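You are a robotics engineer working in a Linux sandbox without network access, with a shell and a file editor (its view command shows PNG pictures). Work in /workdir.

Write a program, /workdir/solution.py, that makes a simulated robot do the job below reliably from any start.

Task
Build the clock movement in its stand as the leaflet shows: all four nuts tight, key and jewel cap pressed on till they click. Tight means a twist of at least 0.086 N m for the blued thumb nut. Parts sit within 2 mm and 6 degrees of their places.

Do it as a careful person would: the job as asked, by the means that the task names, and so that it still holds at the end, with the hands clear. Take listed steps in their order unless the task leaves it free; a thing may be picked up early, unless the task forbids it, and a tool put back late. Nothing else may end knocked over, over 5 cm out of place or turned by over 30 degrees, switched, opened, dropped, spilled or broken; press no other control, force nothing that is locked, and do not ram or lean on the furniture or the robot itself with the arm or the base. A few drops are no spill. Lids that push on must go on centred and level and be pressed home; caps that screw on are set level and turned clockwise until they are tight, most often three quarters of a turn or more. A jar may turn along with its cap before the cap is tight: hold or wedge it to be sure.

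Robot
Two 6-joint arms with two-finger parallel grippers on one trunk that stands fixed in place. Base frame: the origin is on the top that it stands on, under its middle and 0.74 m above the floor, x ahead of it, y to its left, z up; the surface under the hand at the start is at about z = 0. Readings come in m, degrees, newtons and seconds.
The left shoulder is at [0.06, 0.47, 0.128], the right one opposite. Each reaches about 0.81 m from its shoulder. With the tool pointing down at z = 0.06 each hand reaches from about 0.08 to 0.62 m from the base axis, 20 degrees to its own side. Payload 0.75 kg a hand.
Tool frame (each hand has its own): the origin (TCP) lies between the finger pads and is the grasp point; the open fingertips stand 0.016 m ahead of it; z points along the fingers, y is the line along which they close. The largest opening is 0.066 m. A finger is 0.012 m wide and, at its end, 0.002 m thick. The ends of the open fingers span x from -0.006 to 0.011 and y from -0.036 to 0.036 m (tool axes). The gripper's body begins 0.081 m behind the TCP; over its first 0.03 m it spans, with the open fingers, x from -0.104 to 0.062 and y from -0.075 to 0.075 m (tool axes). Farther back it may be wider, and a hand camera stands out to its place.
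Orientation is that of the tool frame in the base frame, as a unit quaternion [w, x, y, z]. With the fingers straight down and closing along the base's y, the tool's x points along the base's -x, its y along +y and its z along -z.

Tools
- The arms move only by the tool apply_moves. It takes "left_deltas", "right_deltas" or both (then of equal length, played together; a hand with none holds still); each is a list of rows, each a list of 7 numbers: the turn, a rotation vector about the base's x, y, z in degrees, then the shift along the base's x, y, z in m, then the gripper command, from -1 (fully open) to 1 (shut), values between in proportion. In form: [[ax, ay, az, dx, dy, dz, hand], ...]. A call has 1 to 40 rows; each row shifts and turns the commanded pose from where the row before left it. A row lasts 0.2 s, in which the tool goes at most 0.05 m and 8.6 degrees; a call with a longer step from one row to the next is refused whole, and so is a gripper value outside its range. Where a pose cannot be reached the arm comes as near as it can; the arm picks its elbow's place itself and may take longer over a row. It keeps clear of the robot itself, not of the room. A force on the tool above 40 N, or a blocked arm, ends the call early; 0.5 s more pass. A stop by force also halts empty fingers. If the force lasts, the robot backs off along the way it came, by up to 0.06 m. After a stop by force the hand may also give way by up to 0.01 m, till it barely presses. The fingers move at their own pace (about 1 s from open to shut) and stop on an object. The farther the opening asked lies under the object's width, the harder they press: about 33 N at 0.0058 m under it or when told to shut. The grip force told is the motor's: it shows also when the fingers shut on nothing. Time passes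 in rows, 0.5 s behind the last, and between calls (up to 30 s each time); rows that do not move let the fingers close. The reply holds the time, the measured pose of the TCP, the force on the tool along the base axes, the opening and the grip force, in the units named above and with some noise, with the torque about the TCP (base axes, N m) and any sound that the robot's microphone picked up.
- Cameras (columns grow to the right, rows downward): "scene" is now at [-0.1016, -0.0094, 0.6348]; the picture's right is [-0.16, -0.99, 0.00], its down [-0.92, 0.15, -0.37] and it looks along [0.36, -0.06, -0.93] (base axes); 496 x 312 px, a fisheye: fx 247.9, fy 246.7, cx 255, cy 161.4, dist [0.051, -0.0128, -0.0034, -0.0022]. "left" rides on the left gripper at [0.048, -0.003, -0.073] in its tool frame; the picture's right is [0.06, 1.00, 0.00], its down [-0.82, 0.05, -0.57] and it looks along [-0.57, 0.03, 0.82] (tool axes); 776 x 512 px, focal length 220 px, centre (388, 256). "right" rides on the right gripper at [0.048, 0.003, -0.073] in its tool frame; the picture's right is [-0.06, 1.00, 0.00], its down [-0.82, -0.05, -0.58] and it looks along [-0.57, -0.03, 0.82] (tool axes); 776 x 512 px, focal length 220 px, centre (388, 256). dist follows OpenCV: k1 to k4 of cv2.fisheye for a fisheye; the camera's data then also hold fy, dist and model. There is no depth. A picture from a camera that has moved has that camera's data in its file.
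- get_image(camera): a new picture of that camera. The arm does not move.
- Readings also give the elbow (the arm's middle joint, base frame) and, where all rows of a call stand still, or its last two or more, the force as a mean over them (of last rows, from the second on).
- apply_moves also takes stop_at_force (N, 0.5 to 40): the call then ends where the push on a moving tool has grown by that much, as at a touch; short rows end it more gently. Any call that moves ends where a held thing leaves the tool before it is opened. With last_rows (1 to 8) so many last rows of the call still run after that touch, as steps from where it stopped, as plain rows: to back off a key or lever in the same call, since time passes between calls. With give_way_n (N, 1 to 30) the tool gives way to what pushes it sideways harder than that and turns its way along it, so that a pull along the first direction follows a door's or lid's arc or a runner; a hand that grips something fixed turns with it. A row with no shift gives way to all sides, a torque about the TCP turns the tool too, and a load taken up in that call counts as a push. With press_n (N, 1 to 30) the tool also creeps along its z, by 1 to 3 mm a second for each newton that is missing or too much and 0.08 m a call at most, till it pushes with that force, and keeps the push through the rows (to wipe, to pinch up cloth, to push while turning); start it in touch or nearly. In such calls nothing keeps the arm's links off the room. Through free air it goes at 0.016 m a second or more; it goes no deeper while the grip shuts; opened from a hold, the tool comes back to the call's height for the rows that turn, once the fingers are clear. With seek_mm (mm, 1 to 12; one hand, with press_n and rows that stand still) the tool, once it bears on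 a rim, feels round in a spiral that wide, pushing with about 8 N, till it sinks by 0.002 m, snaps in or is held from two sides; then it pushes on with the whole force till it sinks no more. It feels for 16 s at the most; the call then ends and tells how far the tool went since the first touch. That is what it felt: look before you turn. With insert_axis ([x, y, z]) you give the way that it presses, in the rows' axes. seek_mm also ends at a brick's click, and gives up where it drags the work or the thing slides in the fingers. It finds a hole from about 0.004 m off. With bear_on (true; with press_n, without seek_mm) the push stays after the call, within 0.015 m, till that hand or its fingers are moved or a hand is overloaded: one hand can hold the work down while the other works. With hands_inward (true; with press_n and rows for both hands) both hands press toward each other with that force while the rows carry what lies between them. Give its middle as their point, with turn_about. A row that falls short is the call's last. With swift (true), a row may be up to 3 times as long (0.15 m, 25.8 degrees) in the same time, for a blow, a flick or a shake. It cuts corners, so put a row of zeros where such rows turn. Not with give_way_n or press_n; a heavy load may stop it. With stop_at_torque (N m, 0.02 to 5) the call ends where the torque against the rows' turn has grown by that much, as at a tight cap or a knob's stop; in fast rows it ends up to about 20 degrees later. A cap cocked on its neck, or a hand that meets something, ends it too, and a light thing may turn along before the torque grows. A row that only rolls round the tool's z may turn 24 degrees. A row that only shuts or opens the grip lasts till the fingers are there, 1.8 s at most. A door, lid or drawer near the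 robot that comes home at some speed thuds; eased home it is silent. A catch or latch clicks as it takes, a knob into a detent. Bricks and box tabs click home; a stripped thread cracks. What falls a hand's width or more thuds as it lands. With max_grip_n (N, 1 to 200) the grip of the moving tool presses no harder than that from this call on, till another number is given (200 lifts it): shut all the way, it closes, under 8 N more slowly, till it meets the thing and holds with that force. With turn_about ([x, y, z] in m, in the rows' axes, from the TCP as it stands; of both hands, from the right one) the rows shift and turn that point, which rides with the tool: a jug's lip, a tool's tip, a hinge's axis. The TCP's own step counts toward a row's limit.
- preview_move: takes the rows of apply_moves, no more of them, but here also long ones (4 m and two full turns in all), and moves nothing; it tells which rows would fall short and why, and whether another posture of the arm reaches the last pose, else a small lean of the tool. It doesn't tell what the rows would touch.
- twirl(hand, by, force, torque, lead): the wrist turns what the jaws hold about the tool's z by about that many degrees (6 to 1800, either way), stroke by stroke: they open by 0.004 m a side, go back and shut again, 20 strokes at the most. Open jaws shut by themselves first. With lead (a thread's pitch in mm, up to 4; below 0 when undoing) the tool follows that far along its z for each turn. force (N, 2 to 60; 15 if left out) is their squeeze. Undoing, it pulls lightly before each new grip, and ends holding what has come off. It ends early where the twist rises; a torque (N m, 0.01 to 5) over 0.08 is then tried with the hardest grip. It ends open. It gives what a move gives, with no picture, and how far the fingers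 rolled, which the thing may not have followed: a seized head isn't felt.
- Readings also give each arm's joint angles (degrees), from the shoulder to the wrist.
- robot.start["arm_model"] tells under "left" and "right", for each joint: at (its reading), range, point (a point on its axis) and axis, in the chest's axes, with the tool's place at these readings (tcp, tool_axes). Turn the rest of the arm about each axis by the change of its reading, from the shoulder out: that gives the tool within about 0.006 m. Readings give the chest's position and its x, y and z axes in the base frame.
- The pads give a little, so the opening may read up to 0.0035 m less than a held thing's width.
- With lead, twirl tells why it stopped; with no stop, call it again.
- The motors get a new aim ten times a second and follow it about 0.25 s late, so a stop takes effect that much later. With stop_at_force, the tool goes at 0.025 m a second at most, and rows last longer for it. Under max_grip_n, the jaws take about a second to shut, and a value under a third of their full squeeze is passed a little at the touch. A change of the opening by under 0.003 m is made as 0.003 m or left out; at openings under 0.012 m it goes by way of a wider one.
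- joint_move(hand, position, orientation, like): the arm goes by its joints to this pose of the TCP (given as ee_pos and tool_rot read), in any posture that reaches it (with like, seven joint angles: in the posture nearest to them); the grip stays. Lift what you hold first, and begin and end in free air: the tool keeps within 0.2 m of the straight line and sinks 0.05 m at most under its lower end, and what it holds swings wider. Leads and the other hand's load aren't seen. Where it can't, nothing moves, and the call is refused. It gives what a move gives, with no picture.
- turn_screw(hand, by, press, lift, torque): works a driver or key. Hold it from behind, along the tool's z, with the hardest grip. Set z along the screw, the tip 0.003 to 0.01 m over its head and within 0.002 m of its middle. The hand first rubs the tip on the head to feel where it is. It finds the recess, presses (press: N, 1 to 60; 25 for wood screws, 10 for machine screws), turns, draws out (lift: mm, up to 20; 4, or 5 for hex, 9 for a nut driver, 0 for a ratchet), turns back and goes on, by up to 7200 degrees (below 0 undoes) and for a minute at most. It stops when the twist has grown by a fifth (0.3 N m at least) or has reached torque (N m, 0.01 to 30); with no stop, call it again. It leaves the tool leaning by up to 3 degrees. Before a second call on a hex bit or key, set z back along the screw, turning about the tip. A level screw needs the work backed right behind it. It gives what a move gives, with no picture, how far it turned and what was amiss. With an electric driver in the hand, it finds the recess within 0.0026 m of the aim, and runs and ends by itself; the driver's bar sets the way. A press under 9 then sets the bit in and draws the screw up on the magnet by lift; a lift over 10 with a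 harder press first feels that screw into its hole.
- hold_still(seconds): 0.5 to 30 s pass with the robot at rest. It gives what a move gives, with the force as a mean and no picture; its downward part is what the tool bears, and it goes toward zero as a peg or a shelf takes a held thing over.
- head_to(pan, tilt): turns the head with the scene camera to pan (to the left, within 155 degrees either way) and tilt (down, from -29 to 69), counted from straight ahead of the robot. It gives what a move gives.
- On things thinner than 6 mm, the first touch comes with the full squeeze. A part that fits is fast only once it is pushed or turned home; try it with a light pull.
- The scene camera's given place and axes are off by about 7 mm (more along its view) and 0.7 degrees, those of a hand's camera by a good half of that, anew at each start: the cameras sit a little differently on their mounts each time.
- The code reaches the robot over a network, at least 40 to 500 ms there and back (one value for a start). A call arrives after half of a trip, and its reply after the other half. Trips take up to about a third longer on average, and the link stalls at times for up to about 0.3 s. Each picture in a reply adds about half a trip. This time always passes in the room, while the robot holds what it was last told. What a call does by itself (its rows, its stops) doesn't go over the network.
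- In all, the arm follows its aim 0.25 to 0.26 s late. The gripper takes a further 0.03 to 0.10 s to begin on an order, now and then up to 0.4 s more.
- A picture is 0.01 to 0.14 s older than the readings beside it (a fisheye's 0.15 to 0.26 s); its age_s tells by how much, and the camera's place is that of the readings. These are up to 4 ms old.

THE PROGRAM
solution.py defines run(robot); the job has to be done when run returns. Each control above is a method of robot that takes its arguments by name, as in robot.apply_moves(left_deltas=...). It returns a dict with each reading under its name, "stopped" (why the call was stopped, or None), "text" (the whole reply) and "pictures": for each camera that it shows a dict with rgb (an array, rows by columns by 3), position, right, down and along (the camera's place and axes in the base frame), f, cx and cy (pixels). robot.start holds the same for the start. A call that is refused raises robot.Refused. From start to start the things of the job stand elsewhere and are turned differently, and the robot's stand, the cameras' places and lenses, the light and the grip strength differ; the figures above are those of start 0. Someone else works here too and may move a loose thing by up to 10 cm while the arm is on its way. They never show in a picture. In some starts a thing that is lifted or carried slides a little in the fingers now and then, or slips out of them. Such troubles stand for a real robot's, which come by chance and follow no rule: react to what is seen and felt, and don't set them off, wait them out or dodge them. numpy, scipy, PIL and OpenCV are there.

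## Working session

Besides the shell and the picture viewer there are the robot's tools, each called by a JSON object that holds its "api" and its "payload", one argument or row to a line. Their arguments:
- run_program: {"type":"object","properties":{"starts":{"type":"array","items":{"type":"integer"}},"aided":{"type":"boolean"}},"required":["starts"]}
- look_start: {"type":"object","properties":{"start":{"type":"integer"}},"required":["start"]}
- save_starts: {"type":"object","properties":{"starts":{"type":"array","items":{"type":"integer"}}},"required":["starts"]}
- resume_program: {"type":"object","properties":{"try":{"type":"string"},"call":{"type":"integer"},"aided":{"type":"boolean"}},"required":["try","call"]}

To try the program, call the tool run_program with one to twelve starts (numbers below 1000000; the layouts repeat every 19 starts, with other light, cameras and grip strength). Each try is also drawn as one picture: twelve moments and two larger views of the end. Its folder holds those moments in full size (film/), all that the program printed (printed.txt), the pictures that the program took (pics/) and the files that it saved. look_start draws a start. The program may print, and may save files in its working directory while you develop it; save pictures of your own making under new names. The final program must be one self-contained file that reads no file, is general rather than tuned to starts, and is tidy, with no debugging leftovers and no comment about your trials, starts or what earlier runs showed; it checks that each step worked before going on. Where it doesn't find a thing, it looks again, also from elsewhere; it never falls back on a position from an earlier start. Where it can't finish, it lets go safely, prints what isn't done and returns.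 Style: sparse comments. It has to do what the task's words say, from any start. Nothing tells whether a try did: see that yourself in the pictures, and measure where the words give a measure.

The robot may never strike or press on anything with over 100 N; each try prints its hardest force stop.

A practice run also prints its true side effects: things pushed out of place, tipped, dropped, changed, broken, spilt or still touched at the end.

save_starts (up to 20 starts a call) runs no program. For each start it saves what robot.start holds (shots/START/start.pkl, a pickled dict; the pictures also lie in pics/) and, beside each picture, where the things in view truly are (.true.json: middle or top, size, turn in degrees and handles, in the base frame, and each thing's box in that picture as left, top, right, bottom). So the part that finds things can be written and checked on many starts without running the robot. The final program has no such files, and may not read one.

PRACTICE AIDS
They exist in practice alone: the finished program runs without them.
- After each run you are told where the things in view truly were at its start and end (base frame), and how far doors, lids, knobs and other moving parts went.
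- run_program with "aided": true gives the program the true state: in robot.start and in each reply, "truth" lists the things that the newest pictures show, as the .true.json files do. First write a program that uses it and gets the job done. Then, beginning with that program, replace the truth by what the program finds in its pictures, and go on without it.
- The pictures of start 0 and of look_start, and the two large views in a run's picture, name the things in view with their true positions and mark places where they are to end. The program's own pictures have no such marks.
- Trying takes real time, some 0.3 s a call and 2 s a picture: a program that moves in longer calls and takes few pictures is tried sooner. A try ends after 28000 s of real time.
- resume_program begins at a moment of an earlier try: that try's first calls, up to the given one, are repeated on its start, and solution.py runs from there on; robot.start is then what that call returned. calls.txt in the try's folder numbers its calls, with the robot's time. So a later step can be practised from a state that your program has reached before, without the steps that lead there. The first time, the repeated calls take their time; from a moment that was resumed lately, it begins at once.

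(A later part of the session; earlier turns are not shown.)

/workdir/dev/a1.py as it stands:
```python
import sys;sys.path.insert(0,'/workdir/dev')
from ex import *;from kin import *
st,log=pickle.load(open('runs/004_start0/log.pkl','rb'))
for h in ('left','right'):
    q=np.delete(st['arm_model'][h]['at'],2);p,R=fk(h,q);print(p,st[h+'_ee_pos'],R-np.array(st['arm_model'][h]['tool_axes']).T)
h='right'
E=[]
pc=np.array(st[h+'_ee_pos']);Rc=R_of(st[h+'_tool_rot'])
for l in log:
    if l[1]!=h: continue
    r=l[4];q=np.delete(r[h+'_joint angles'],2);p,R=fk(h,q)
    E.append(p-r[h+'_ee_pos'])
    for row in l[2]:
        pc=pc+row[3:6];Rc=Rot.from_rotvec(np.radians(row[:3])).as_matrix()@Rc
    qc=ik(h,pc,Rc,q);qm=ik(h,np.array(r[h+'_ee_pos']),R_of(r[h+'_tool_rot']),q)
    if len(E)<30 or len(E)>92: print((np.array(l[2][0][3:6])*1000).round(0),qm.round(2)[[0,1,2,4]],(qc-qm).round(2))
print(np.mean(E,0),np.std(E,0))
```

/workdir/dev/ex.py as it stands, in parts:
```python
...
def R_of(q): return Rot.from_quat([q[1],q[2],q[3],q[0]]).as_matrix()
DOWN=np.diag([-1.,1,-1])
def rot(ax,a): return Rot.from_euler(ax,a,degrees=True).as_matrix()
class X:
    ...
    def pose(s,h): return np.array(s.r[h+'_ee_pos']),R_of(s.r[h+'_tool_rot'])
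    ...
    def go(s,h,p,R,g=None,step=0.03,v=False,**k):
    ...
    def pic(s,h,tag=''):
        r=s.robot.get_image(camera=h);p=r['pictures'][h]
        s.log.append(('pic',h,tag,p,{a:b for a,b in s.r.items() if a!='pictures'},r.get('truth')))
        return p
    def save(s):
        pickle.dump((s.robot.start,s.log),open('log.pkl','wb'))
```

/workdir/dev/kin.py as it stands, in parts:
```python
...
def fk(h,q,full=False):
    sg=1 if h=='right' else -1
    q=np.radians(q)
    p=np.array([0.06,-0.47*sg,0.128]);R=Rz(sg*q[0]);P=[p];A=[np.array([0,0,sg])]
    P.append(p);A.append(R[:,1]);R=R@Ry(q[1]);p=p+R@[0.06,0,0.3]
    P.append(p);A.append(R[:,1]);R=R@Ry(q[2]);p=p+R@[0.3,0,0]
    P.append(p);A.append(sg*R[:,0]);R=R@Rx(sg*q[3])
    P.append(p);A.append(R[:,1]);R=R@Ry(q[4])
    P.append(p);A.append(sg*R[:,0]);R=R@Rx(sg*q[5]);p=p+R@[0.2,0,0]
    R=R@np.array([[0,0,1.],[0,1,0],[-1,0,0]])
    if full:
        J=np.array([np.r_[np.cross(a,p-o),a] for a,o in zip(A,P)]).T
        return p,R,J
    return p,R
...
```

```bash
cd /workdir; sed -i 's/R=R@Ry(q\[2\])/R=R@Ry(q[2]-np.pi\/2)/' dev/kin.py; sed -i 's/if len(E)<30 or len(E)>92:/if len(E)<27 or (len(E)>92 and len(E)%2==1):/' dev/a1.py; python3 dev/a1.py | head -70
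```

```text
[0.3399 0.0935 0.228 ] [0.3397, 0.0937, 0.2283] [[-0.      0.0008 -0.0007]
 [ 0.0007 -0.     -0.0001]
 [ 0.0008 -0.      0.    ]]
[ 0.3248 -0.1371  0.2606] [0.3245, -0.1376, 0.2612] [[-0.     -0.0006 -0.0008]
 [-0.0007  0.     -0.0001]
 [ 0.0008 -0.0001  0.    ]]
[ -9.  12. -24.] [60.6  17.82 81.73 80.08] [-0.03  0.76 -0.04  0.19 -0.35  0.06]
[0. 0. 0.] [60.58 17.84 81.95 79.9 ] [-0.    0.74 -0.26  0.09 -0.16 -0.02]
[0. 0. 0.] [60.62 17.9  81.89 79.99] [-0.04  0.67 -0.2   0.15 -0.26 -0.07]
[0. 0. 0.] [60.61 17.89 81.96 79.93] [-0.03  0.68 -0.27  0.15 -0.2  -0.06]
[1. 0. 0.] [60.59 17.92 81.96 79.91] [-0.12  0.75 -0.42  0.15 -0.12 -0.15]
[1. 0. 0.] [60.62 17.99 82.01 79.89] [-0.26  0.78 -0.62  0.2  -0.05 -0.3 ]
[1. 0. 0.] [60.59 18.14 81.9  80.  ] [-0.35  0.72 -0.65  0.16 -0.12 -0.38]
[1. 0. 0.] [60.45 18.16 81.92 79.96] [-0.32  0.8  -0.82  0.16 -0.02 -0.35]
[1. 0. 0.] [60.4  18.43 81.74 79.98] [-0.38  0.64 -0.79  0.22  0.01 -0.42]
[1. 0. 0.] [60.26 18.38 81.75 79.91] [-0.34  0.78 -0.95  0.16  0.13 -0.37]
[1. 0. 0.] [60.18 18.59 81.57 79.88] [-0.37  0.67 -0.92  0.16  0.21 -0.4 ]
[1. 0. 0.] [60.01 18.62 81.49 79.93] [-0.32  0.74 -0.99  0.16  0.21 -0.35]
[-1.  0.  0.] [60.01 18.68 81.34 80.02] [-0.21  0.58 -0.69  0.16  0.07 -0.23]
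[-1.  0.  0.] [60.   18.7  81.3  80.04] [-0.09  0.46 -0.5   0.16  0.   -0.12]
[-1.  0.  0.] [60.   18.71 81.32 80.02] [ 0.02  0.36 -0.37  0.16 -0.03 -0.01]
[-1.  0.  0.] [60.1  18.65 81.44 79.95] [ 0.03  0.31 -0.34  0.16 -0.02  0.01]
[-1.  0.  0.] [60.13 18.65 81.46 79.93] [ 0.12  0.21 -0.21  0.16 -0.05  0.09]
[-1.  0.  0.] [60.29 18.66 81.53 79.94] [ 0.07  0.1  -0.14  0.22 -0.11  0.03]
[-1.  0.  0.] [60.35 18.62 81.78 79.9 ] [ 0.12  0.05 -0.23  0.17 -0.12  0.09]
[-1.  0.  0.] [60.39 18.63 81.88 79.85] [ 0.19 -0.06 -0.19  0.07 -0.11  0.18]
[-1.  0.  0.] [60.56 18.58 82.44 79.28] [ 0.13 -0.1  -0.61  0.17  0.41  0.1 ]
[-1.  0.  0.] [60.69 18.59 82.4  79.3 ] [ 0.11 -0.21 -0.42  0.17  0.33  0.07]
[-1.  0.  0.] [60.78 18.62 82.67 79.26] [ 0.13 -0.33 -0.55  0.18  0.32  0.09]
[-1.  0.  0.] [60.94 18.56 82.7  79.29] [ 0.08 -0.37 -0.43  0.18  0.25  0.05]
[-1.  0.  0.] [61.01 18.55 82.92 79.24] [ 0.13 -0.45 -0.51  0.14  0.25  0.1 ]
[-1.  0.  0.] [61.13 18.58 82.85 79.28] [ 0.12 -0.57 -0.3   0.13  0.16  0.1 ]
[0. 0. 0.] [60.21 18.11 82.18 79.4 ] [-0.19  0.95 -1.23  0.09  0.59 -0.32]
[0. 0. 0.] [59.61 18.64 81.49 79.55] [-0.13  0.91 -1.3   0.08  0.7  -0.26]
[0. 0. 0.] [59.91 18.63 81.55 79.51] [ 0.11  0.43 -0.6   0.08  0.48  0.1 ]
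[0. 0. 0.] [60.42 18.71 82.19 79.56] [ 0.16 -0.14 -0.5   0.13  0.18  0.14]
[0. 0. 0.] [60.98 18.63 82.87 79.27] [ 0.16 -0.53 -0.46  0.03  0.23  0.15]
[0. 0. 0.] [60.76 18.53 82.83 79.15] [-0.19  0.04 -1.14  0.02  0.58 -0.19]
[0. 0. 0.] [58.45 19.81 79.64 80.34] [-0.05  0.78 -1.03  0.14  0.46 -0.19]
[0. 0. 0.] [60.53 19.21 82.07 79.59] [ 0.05 -0.64 -0.38  0.1   0.15  0.15]
[0. 0. 0.] [60.79 19.16 81.52 79.68] [ 0.1   0.27 -1.14  0.07  0.51  0.09]
[0. 0. 0.] [61.13 19.33 80.33 80.03] [ 0.07  0.97 -1.28  0.09  0.62  0.05]
[0. 0. 0.] [61.14 19.42 80.92 80.01] [-0.25  0.01 -0.54  0.07  0.17 -0.26]
[0. 0. 0.] [60.79 19.13 82.22 79.53] [-0.21 -0.55 -0.53  0.09  0.21 -0.34]
[0. 0. 0.] [60.56 18.13 83.76 78.89] [-0.3  -0.4  -0.79  0.04  0.42 -0.31]
[0. 0. 0.] [60.58 18.19 82.86 79.15] [-0.01  0.39 -1.17  0.11  0.58 -0.03]
[0. 0. 0.] [61.86 21.25 77.43 81.01] [-0.07  0.83 -1.14  0.09  0.62  0.03]
[0. 0. 0.] [60.68 19.04 82.36 79.36] [-0.1  -0.47 -0.67  0.04  0.37 -0.23]
[0. 0. 0.] [60.73 18.95 82.25 79.92] [-0.15 -0.55 -1.27  0.1   0.7  -0.28]
[0. 0. 0.] [60.71 18.86 81.33 80.94] [-0.13 -0.61 -1.08  0.11  0.56 -0.26]
[0. 0. 0.] [60.69 18.84 81.54 80.39] [-0.11 -0.44 -0.56  0.04  0.23 -0.23]
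[0. 0. 0.] [60.68 18.78 82.44 79.3 ] [-0.1  -0.2  -0.75  0.02  0.44 -0.22]
[0. 0. 0.] [60.67 18.79 83.   78.57] [-0.09 -0.03 -0.62  0.07  0.29 -0.22]
[0. 0. 0.] [60.72 18.71 83.04 78.96] [-0.14 -0.14 -1.35  0.14  0.78 -0.29]
[0. 0. 0.] [60.74 18.6  79.95 82.67] [-0.16 -0.62 -1.23  0.16  0.63 -0.29]
[0. 0. 0.] [60.68 18.6  82.17 79.58] [-0.11 -0.03 -0.48  0.07  0.15 -0.23]
[ 0.0001  0.0004 -0.0005] [0.0003 0.0002 0.0003]
```

```bash
cd /workdir; cat > dev/plot.py <<'E'
import numpy as np,cv2
COL=[(255,0,0),(0,150,0),(0,0,255),(200,0,200),(0,170,170),(120,120,0),(0,0,0),(255,128,0)]
def plot(series,w=760,h=260,title='',dots=False):
    im=np.full((h,w,3),255,np.uint8)
    S=[(np.arange(len(s)),np.asarray(s,float)) if not isinstance(s,tuple) else (np.asarray(s[0],float),np.asarray(s[1],float)) for s in series]
    xs=np.concatenate([s[0] for s in S]);ys=np.concatenate([s[1] for s in S])
    x0,x1,y0,y1=np.nanmin(xs),np.nanmax(xs),np.nanmin(ys),np.nanmax(ys)
    if y1==y0:y1+=1
    if x1==x0:x1+=1
    X=lambda x:(45+(x-x0)/(x1-x0)*(w-55));Y=lambda y:(h-18-(y-y0)/(y1-y0)*(h-34))
    def ticks(a,b):
        st=10**np.floor(np.log10((b-a)/3));st*=[k for k in (1,2,5,10) if (b-a)/(st*k)<8][0];return np.arange(np.ceil(a/st)*st,b+1e-9,st)
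    for t in ticks(y0,y1):
        cv2.line(im,(45,int(Y(t))),(w,int(Y(t))),(220,220,220));cv2.putText(im,'%.3g'%round(t,9),(0,int(Y(t))+4),0,0.38,(0,0,0))
    for t in ticks(x0,x1):
        cv2.line(im,(int(X(t)),0),(int(X(t)),h-16),(220,220,220));cv2.putText(im,'%.3g'%round(t,9),(int(X(t))-8,h-4),0,0.38,(0,0,0))
    for (x,y),c in zip(S,COL*5):
        ok=np.isfinite(y);p=np.c_[X(x[ok]),Y(y[ok])].astype(np.int32)
        if not dots: cv2.polylines(im,[p],False,c[::-1],1,cv2.LINE_AA)
        for a in p: cv2.circle(im,tuple(map(int,a)),2,c[::-1],-1)
    cv2.putText(im,title,(50,12),0,0.45,(0,0,0));return im
def grid(ims,cols,out=None):
    h=max(i.shape[0] for i in ims);w=max(i.shape[1] for i in ims)
    G=np.zeros((h*((len(ims)+cols-1)//cols),w*cols,3),np.uint8)
    for k,i in enumerate(ims): G[k//cols*h:k//cols*h+i.shape[0],k%cols*w:k%cols*w+i.shape[1]]=i
    if out: cv2.imwrite(out,G)
    return G
E
cat > dev/a1.py <<'E'
import sys;sys.path.insert(0,'/workdir/dev')
from ex import *;from kin import *;from plot import *
st,log=pickle.load(open('runs/004_start0/log.pkl','rb'))
h='right'
pc=np.array(st[h+'_ee_pos']);Rc=R_of(st[h+'_tool_rot']);QC=[];QM=[];T=[];QR=[]
for l in log:
    if l[1]!=h: continue
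    r=l[4];q=np.delete(r[h+'_joint angles'],2);p,R,J=fk(h,q,True)
    for row in l[2]:
        pc=pc+row[3:6];Rc=Rot.from_rotvec(np.radians(row[:3])).as_matrix()@Rc
    QC.append(ik(h,pc,Rc,q));QM.append(ik(h,np.array(r[h+'_ee_pos']),R_of(r[h+'_tool_rot']),q));QR.append(q)
    T.append(J.T@np.r_[r[h+'_force'],r[h+'_torque']])
QC,QM,T,QR=map(np.array,(QC,QM,T,QR))
ims=[]
for j in (0,1,2,4):
    ims+=[plot([QC[:,j],QM[:,j],QR[:,j]],title=f'joint {j} cmd red, meas green'),plot([QC[:,j]-QM[:,j],-T[:,j]/np.std(T[:,j])*np.std(QC[:,j]-QM[:,j])],title='err red, -tau green, %.2f Nm/deg'%(np.std(T[:,j])/np.std(QC[:,j]-QM[:,j])))]
grid(ims,2,'v/a.png')
E
python3 dev/a1.py
```

```text
(no output)
```

View /workdir/v/a.png

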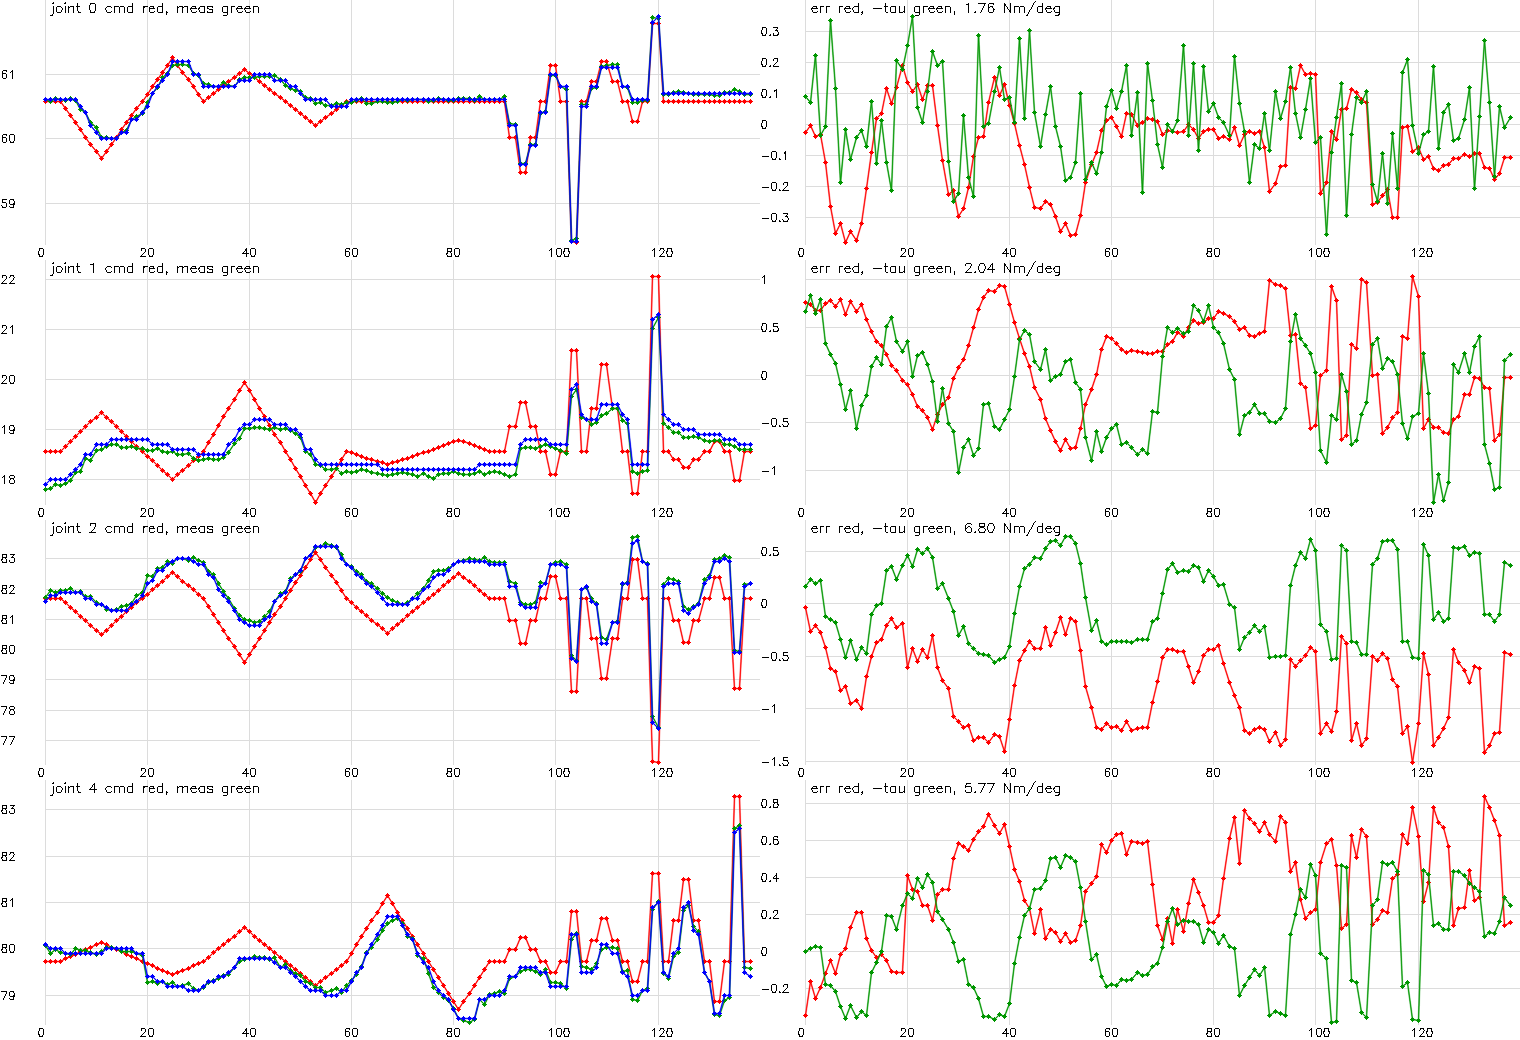

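```bash
cd /workdir; cat >> dev/ex.py <<'E'
from kin import *
CAM=np.array([0.048,0,-0.073])
def toolR(h,p,yaw=0,pitch=0,roll=0):
    return rot('z',yaw)@rot('y',-pitch)@rot('x',roll)@DOWN
def reach(h,p,R):
    sg=1 if h=='right' else -1
    w=np.array(p)-0.2*R[:,2]-[0.06,-0.47*sg,0.128]
    return 0.2<np.linalg.norm(w)<0.595
def lookpose(P,R,d,row=150):
    u=np.array([-0.57,0,0.82])+np.array([-0.82,0,-0.57])*(row-256)/220;u/=np.linalg.norm(u)
    return np.array(P)-R@(CAM+d*u)
E
cat > solution.py <<'E'
import sys; sys.path.insert(0,'/workdir/dev')
from ex import *
def run(robot):
    x=X(robot)
    P=np.array([0.285,-0.025,0.04])
    rng=np.random.default_rng(0)
    for h,o in (('right','left'),('left','right')):
        sg=1 if h=='right' else -1
        x.go(o,[0.25,0.33*sg,0.25],DOWN)
        for yaw in (0,40,80,120,60,0,-40):
            for pitch,d in ((0,0.17),(25,0.16),(-20,0.17),(0,0.24)):
                R=toolR(h,P,yaw*sg,pitch);p=lookpose(P,R,d)
                p[2]=max(p[2],0.12)
                if not reach(h,p,R): continue
                x.go(h,p,R);x.pic(h,'plate')
        for i in range(14):
            p=np.array([rng.uniform(0.12,0.46),-sg*rng.uniform(-0.05,0.3),rng.uniform(0.13,0.22)])
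            yaw=np.degrees(np.arctan2(P[1]-p[1],P[0]-p[0]));yaw=(yaw+90)%180-90
            R=toolR(h,p,rng.uniform(-30,30),rng.uniform(-15,5),0)
            if not reach(h,p,R): continue
            x.go(h,p,R);x.pic(h,'far')
        x.go(h,[0.25,-0.33*sg,0.25],DOWN)
    # parts
    T={}
    for l in x.log:
        if l[0]=='pic':
            for t in l[5]: T[(t['name'],tuple(t['centre']))]=t
    T[('winding key',(0.25,0.32,0.005))]=None;T[('jewel cap',(0.25,-0.33,0.005))]=None
    print(list(T))
    done=set()
    for (n,c),t in T.items():
        if n in done: continue
        done.add(n)
        h='left' if c[1]>0 else 'right';o='left' if h=='right' else 'right';sg=1 if h=='right' else -1
        x.go(o,[0.25,0.33*sg,0.25],DOWN)
        az=np.degrees(np.arctan2(c[1]+0.47*sg,c[0]-0.06))
        first=True
        for yaw,pitch,d in ((az,0,0.135),(az,35,0.12),(az-60,30,0.125),(az+60,30,0.125)):
            R=toolR(h,c,yaw,pitch);p=lookpose(c,R,d)
            p[2]=max(p[2],0.072)
            if np.hypot(p[0]-0.285,(p[1]+0.025)*0.7)<0.12: p[2]=max(p[2],0.115)
            if not reach(h,p,R) or p[0]>0.52: continue
            if first: x.go(h,[p[0],p[1],0.16],toolR(h,c,az));first=False
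            x.go(h,p,R);x.pic(h,n)
        p,R=x.pose(h);x.go(h,[p[0],p[1],0.16],toolR(h,c,az))
    x.save()
E
```

```text
(no output)
```

{"api": "run_program", "payload": {
  "starts": [0],
  "aided": true
}}

```text
start 0: the program ran to its end; ended at 406 s after 262 calls; force stops 0; side effects: none; picture: runs/005_start0/film.png
truly, at the start (base frame, m): spring barrel middle [0.487, 0.16, 0.01], turned 86.0 degrees; large clock wheel middle [0.081, 0.137, 0.019], turned 92.0 degrees; medium clock wheel middle [0.212, 0.08, 0.019], turned -45.0 degrees; small clock wheel middle [0.243, 0.143, 0.027], turned -128.0 degrees; escape wheel middle [0.115, 0.019, 0.019], turned -104.0 degrees; pallet anchor middle [0.247, 0.266, 0.027], turned -11.0 degrees; brass pillar middle [0.362, -0.071, 0.019], turned 58.0 degrees; brass pillar middle [0.385, -0.147, 0.019], turned -130.0 degrees; brass pillar middle [0.215, -0.227, 0.019], turned -177.0 degrees; straight bridge middle [0.454, 0.028, 0.02], turned -92.0 degrees; cross bridge middle [0.451, -0.069, 0.021], turned -92.0 degrees; ratchet wheel middle [0.361, 0.172, 0.012], turned 174.0 degrees; balance wheel middle [0.473, 0.326, 0.005], turned 71.0 degrees; blued thumb nut middle [0.286, -0.208, 0.014], turned 103.0 degrees; blued thumb nut middle [0.287, -0.268, 0.014], turned 71.0 degrees; blued thumb nut middle [0.323, -0.23, 0.014], turned 120.0 degrees
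truly, at the end (base frame, m): spring barrel middle [0.487, 0.16, 0.01], turned 86.0 degrees; large clock wheel middle [0.081, 0.137, 0.019], turned 92.0 degrees; medium clock wheel middle [0.212, 0.08, 0.019], turned -45.0 degrees; small clock wheel middle [0.243, 0.143, 0.027], turned -128.0 degrees; escape wheel middle [0.115, 0.019, 0.019], turned -104.0 degrees; pallet anchor middle [0.247, 0.266, 0.027], turned -11.0 degrees; brass pillar middle [0.362, -0.071, 0.019], turned 58.0 degrees; brass pillar middle [0.385, -0.147, 0.019], turned -130.0 degrees; brass pillar middle [0.165, -0.141, 0.019], turned -171.0 degrees; brass pillar middle [0.215, -0.227, 0.019], turned -177.0 degrees; straight bridge middle [0.454, 0.028, 0.02], turned -92.0 degrees; cross bridge middle [0.451, -0.069, 0.021], turned -92.0 degrees; ratchet wheel middle [0.361, 0.172, 0.012], turned 174.0 degrees; balance wheel middle [0.473, 0.326, 0.005], turned 71.0 degrees; blued thumb nut middle [0.109, -0.221, 0.006], turned -142.0 degrees; blued thumb nut middle [0.286, -0.208, 0.014], turned 103.0 degrees
[('spring barrel', (0.487, 0.16, 0.01)), ('large clock wheel', (0.081, 0.137, 0.019)), ('medium clock wheel', (0.212, 0.08, 0.019)), ('small clock wheel', (0.243, 0.143, 0.027)), ('escape wheel', (0.115, 0.019, 0.019)), ('pallet anchor', (0.247, 0.266, 0.027)), ('brass pillar', (0.362, -0.071, 0.019)), ('brass pillar', (0.385, -0.147, 0.019)), ('brass pillar', (0.215, -0.227, 0.019)), ('straight bridge', (0.454, 0.028, 0.02)), ('cross bridge', (0.451, -0.069, 0.021)), ('ratchet wheel', (0.361, 0.172, 0.012)), ('balance wheel', (0.473, 0.326, 0.005)), ('blued thumb nut', (0.286, -0.208, 0.014)), ('blued thumb nut', (0.287, -0.268, 0.014)), ('blued thumb nut', (0.323, -0.23, 0.014)), ('winding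 key', (0.237, 0.342, 0.006)), ('brass pillar', (0.165, -0.141, 0.019)), ('blued thumb nut', (0.109, -0.221, 0.006)), ('winding key', (0.25, 0.32, 0.005)), ('jewel cap', (0.25, -0.33, 0.005))]
go [np.float64(0.45247842822422024), np.float64(0.029706940926128553), 0.16] -> [0.4353, 0.0594, 0.161] [-0.27 -0.88 -4.85] None 284.9
go [np.float64(0.4546), np.float64(0.0285), 0.16] -> [0.4552, 0.0281, 0.1327] [  2.34   9.17 -18.61] None 296.8
```

```bash
cd /workdir; ls -l --time-style=full-iso runs/005*/ | grep -E 'solution|printed'; cat > dev/a2.py <<'E'
import sys;sys.path.insert(0,'/workdir/dev')
from ex import *;from plot import *
import cv2
st,log=pickle.load(open('runs/005_start0/log.pkl','rb'))
pics=[l for l in log if l[0]=='pic']
print(len(pics))
ims=[]
for i,l in enumerate(pics):
    if l[2] in('plate','far'): continue
    im=l[3]['rgb'][::-1,::-1,::-1]
    b=[t for t in l[5] if t['name']==l[2] and 'box' in t]
    cx,cy=388,150
    if b:
        b=min(b,key=lambda t:abs(t['box'][0]-370)+abs(t['box'][1]-130))['box'];cx,cy=(b[0]+b[2])//2,(b[1]+b[3])//2
    cx=775-cx;cy=511-cy;s=55 if 'bridge' not in l[2] else 110
    c=cv2.getRectSubPix(np.ascontiguousarray(im),(2*s,2*s),(cx,cy));c=cv2.resize(c,(385,385),interpolation=cv2.INTER_CUBIC)
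    cv2.putText(c,f'{i} {l[2]}',(3,14),0,0.5,(0,255,255));ims.append(c)
print(len(ims))
for k in range(0,len(ims),16): grid(ims[k:k+16],4,f'v/p{k//16}.png')
E
python3 dev/a2.py
```

```text
-rw-r--r-- 1 agent agent      1140 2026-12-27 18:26:53.368108481 +0000 printed.txt
-rw-r--r-- 1 agent agent      2030 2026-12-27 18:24:51.416692570 +0000 solution.py
108
51
```

View /workdir/v/p0.png

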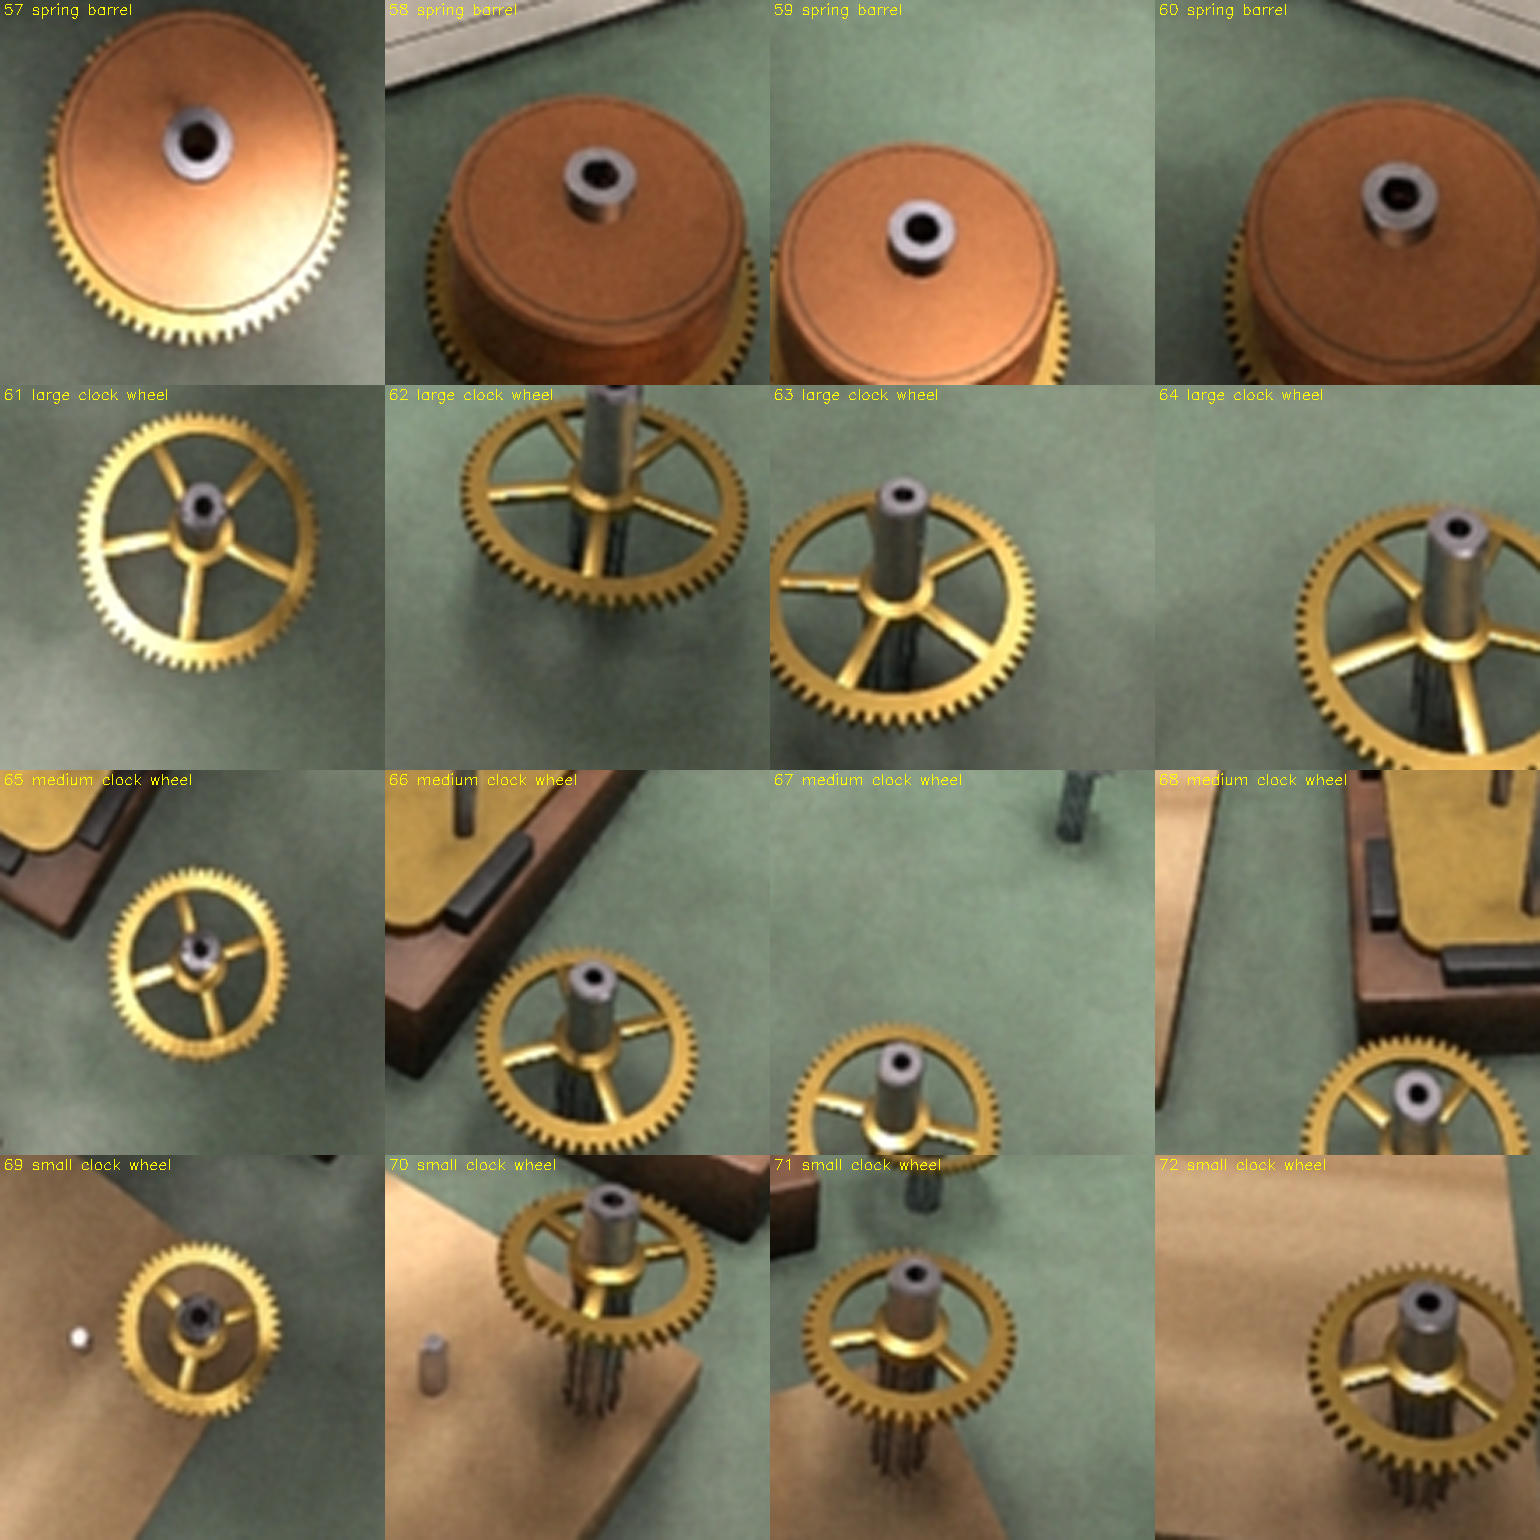

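View /workdir/v/p1.png

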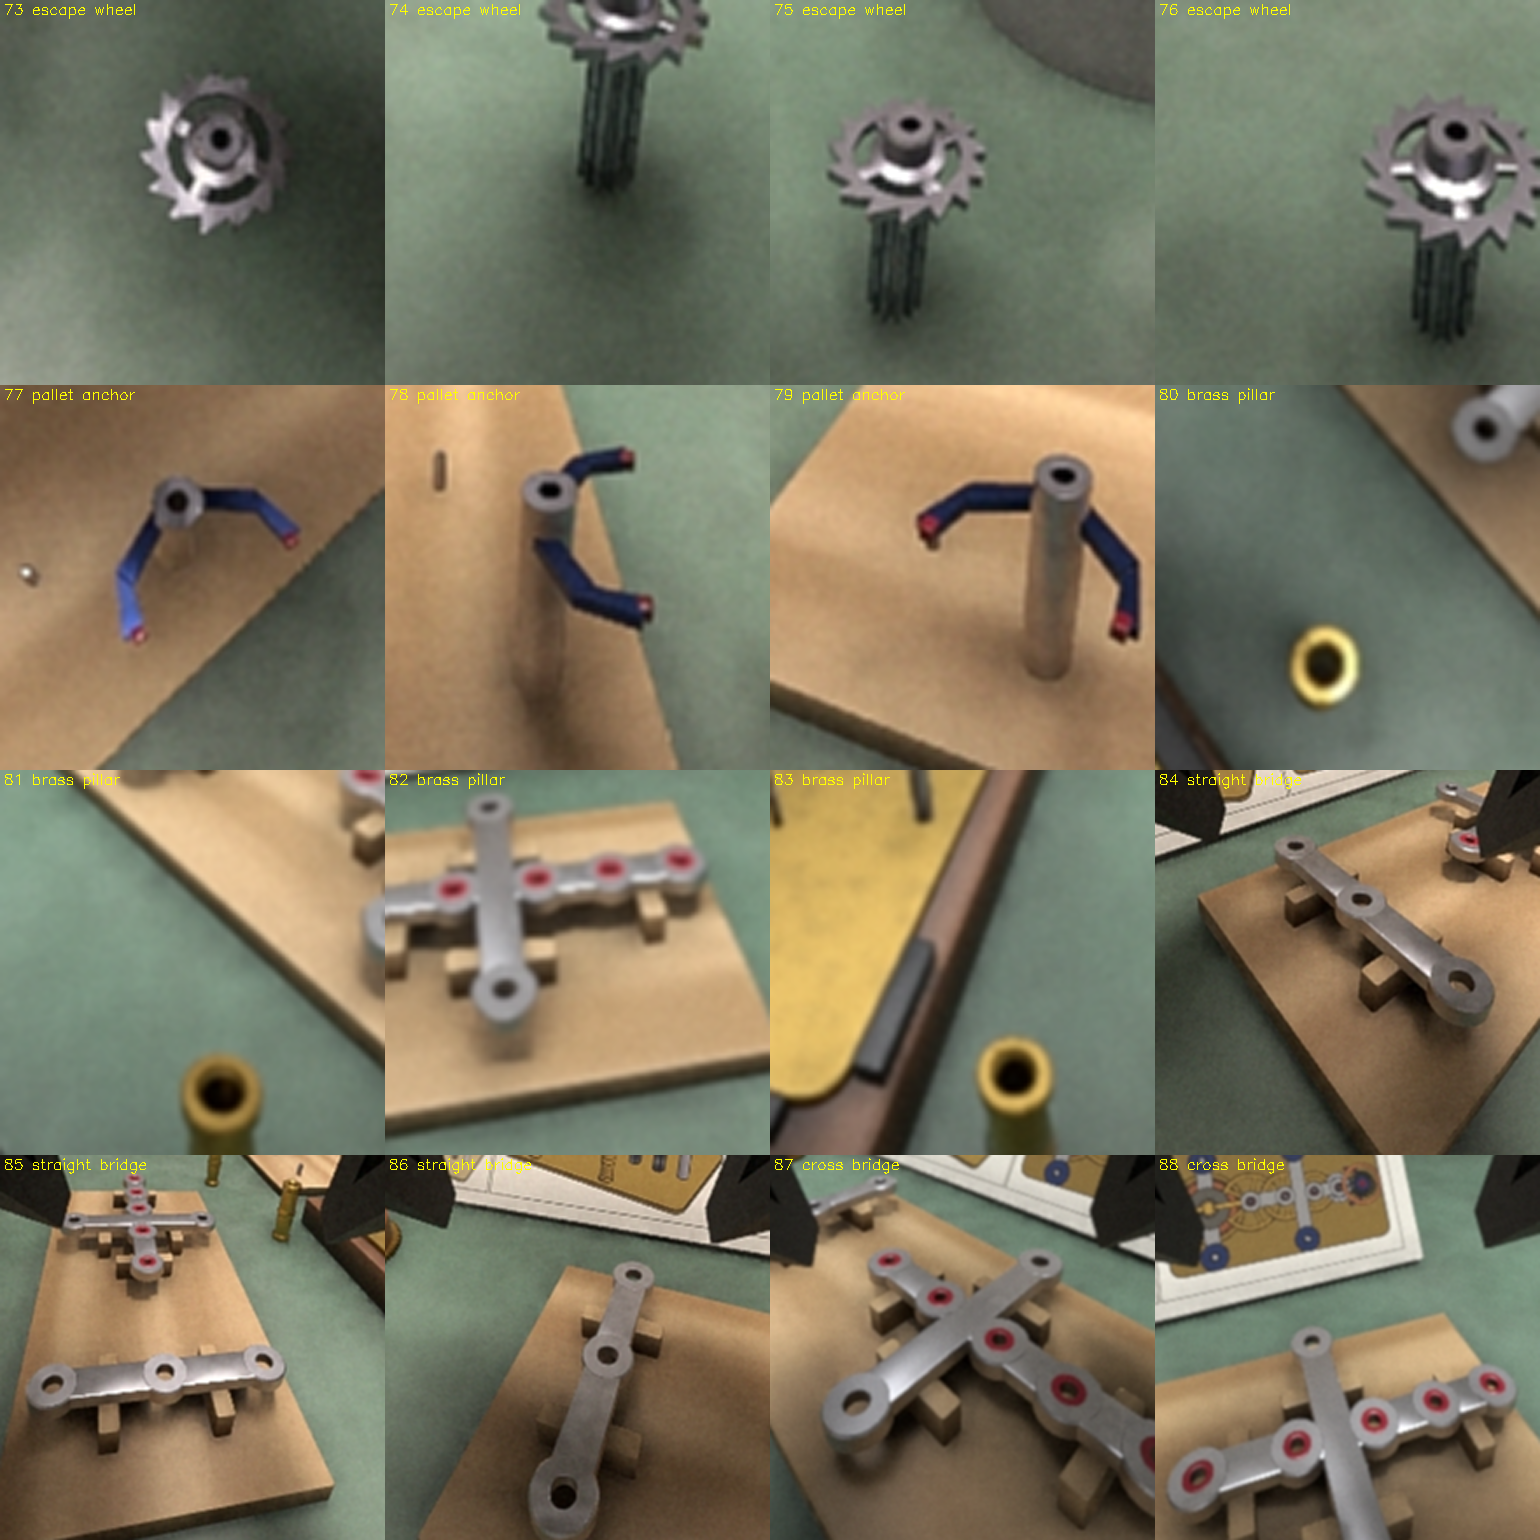

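View /workdir/v/p2.png

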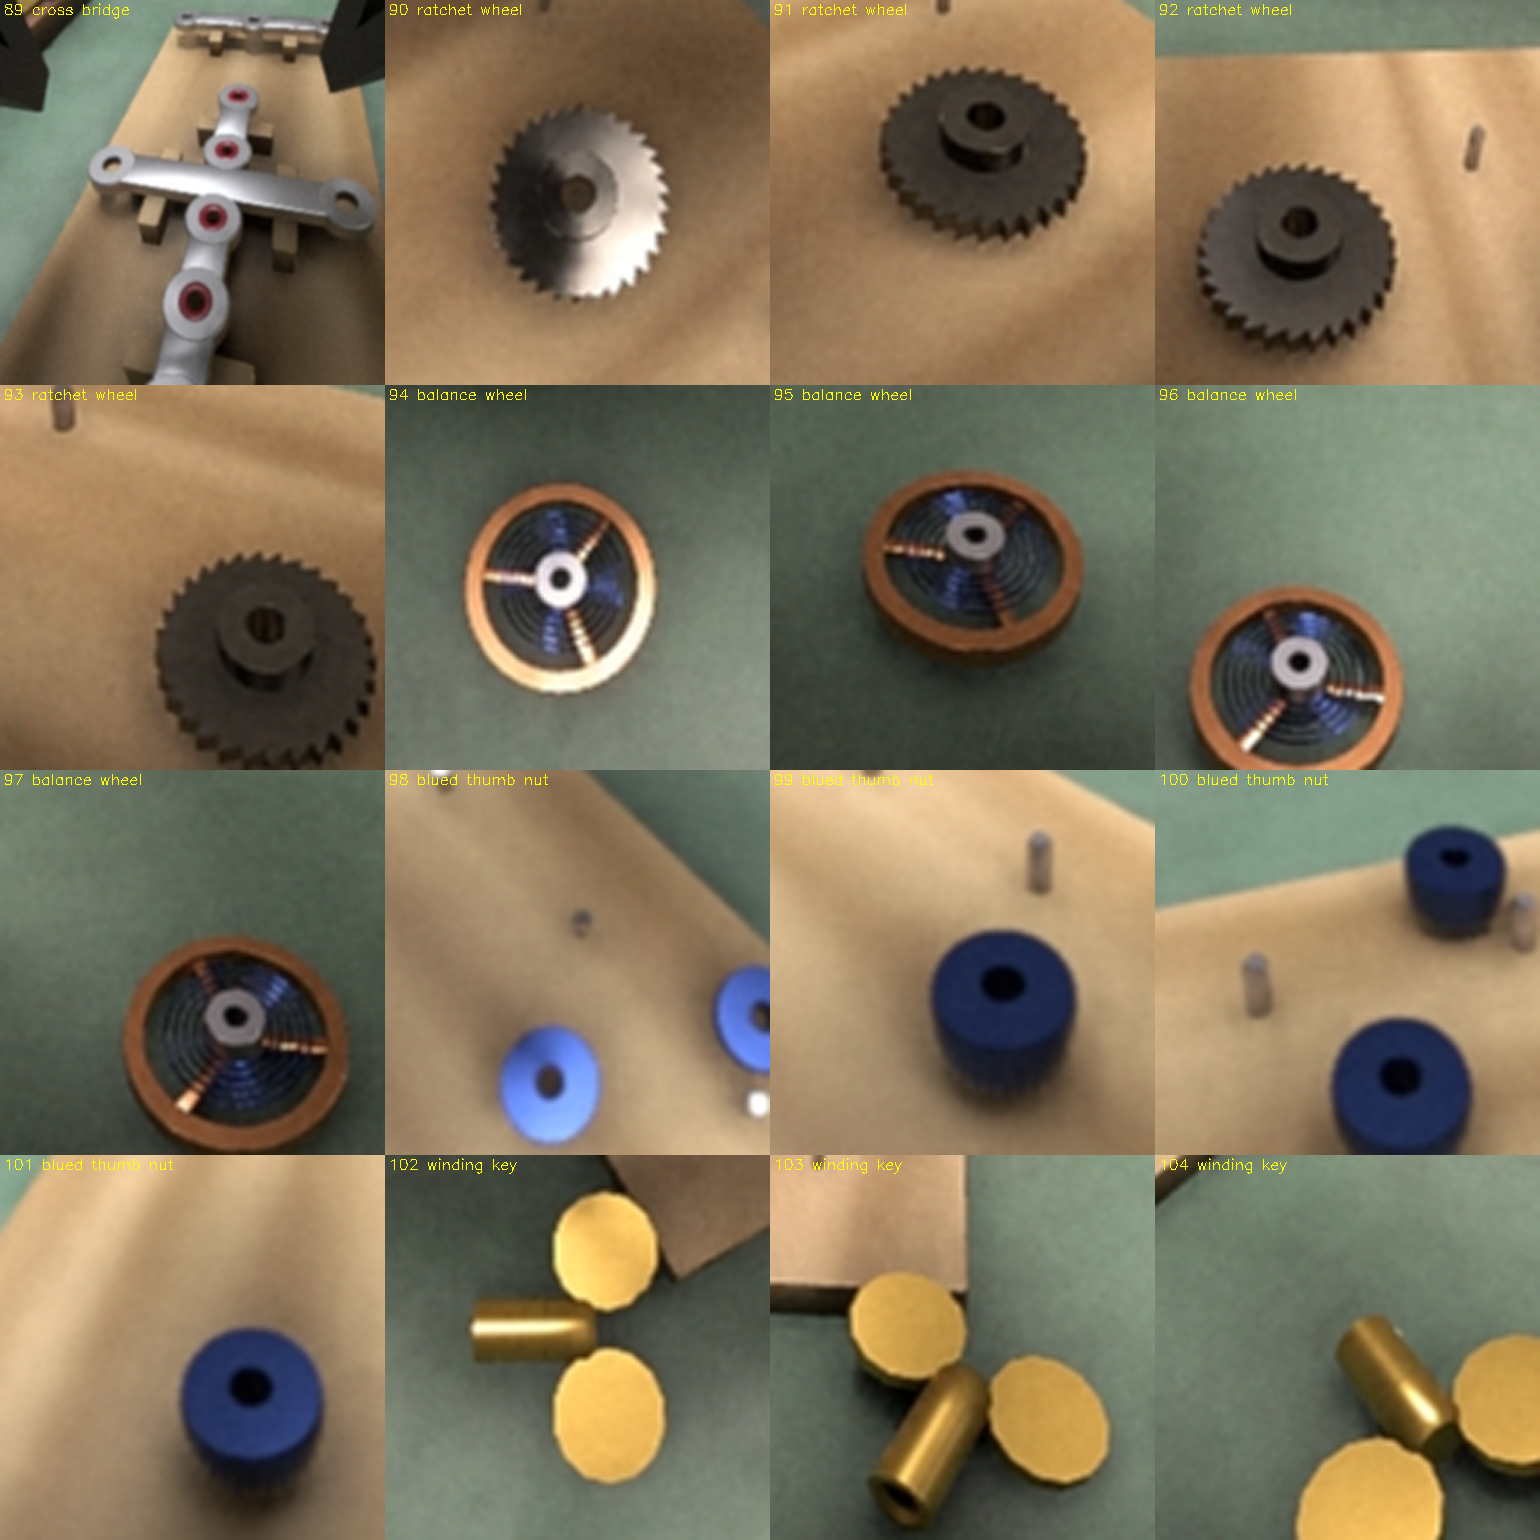

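```bash
cd /workdir; cat > dev/a3.py <<'E'
import sys;sys.path.insert(0,'/workdir/dev')
from ex import *;from plot import *
import cv2
st,log=pickle.load(open('runs/005_start0/log.pkl','rb'))
pics=[l for l in log if l[0]=='pic']
print([(i,l[1][0],l[2][0]) for i,l in enumerate(pics[:57])])
print([t for l in pics for t in l[5] if 'plate' in t['name']][:1])
ims=[]
for i in map(int,sys.argv[1:]):
    im=pics[i][3]['rgb'][0:290,200:580,::-1]
    c=cv2.resize(im,None,fx=2,fy=2,interpolation=cv2.INTER_CUBIC);cv2.putText(c,f'{i}',(3,14),0,0.5,(0,255,255));ims.append(c)
grid(ims,2,'v/a.png')
E
python3 dev/a3.py 0 1 2 28 29 30
```

```text
[(0, 'r', 'p'), (1, 'r', 'p'), (2, 'r', 'p'), (3, 'r', 'p'), (4, 'r', 'p'), (5, 'r', 'p'), (6, 'r', 'p'), (7, 'r', 'p'), (8, 'r', 'p'), (9, 'r', 'p'), (10, 'r', 'p'), (11, 'r', 'p'), (12, 'r', 'p'), (13, 'r', 'p'), (14, 'r', 'p'), (15, 'r', 'p'), (16, 'r', 'p'), (17, 'r', 'p'), (18, 'r', 'p'), (19, 'r', 'p'), (20, 'r', 'p'), (21, 'r', 'p'), (22, 'r', 'p'), (23, 'r', 'p'), (24, 'r', 'f'), (25, 'r', 'f'), (26, 'r', 'f'), (27, 'r', 'f'), (28, 'r', 'f'), (29, 'r', 'f'), (30, 'r', 'f'), (31, 'r', 'f'), (32, 'r', 'f'), (33, 'r', 'f'), (34, 'l', 'p'), (35, 'l', 'p'), (36, 'l', 'p'), (37, 'l', 'p'), (38, 'l', 'p'), (39, 'l', 'p'), (40, 'l', 'p'), (41, 'l', 'p'), (42, 'l', 'p'), (43, 'l', 'p'), (44, 'l', 'p'), (45, 'l', 'f'), (46, 'l', 'f'), (47, 'l', 'f'), (48, 'l', 'f'), (49, 'l', 'f'), (50, 'l', 'f'), (51, 'l', 'f'), (52, 'l', 'f'), (53, 'l', 'f'), (54, 'l', 'f'), (55, 'l', 'f'), (56, 'l', 'f')]
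[{'name': 'pillar plate', 'centre': [0.29, 0.0, 0.053], 'size': [0.156, 0.084, 0.066], 'yaw': -90.0, 'tilt': 0, 'foot_top_z': [0.02, 0.086]}]
```

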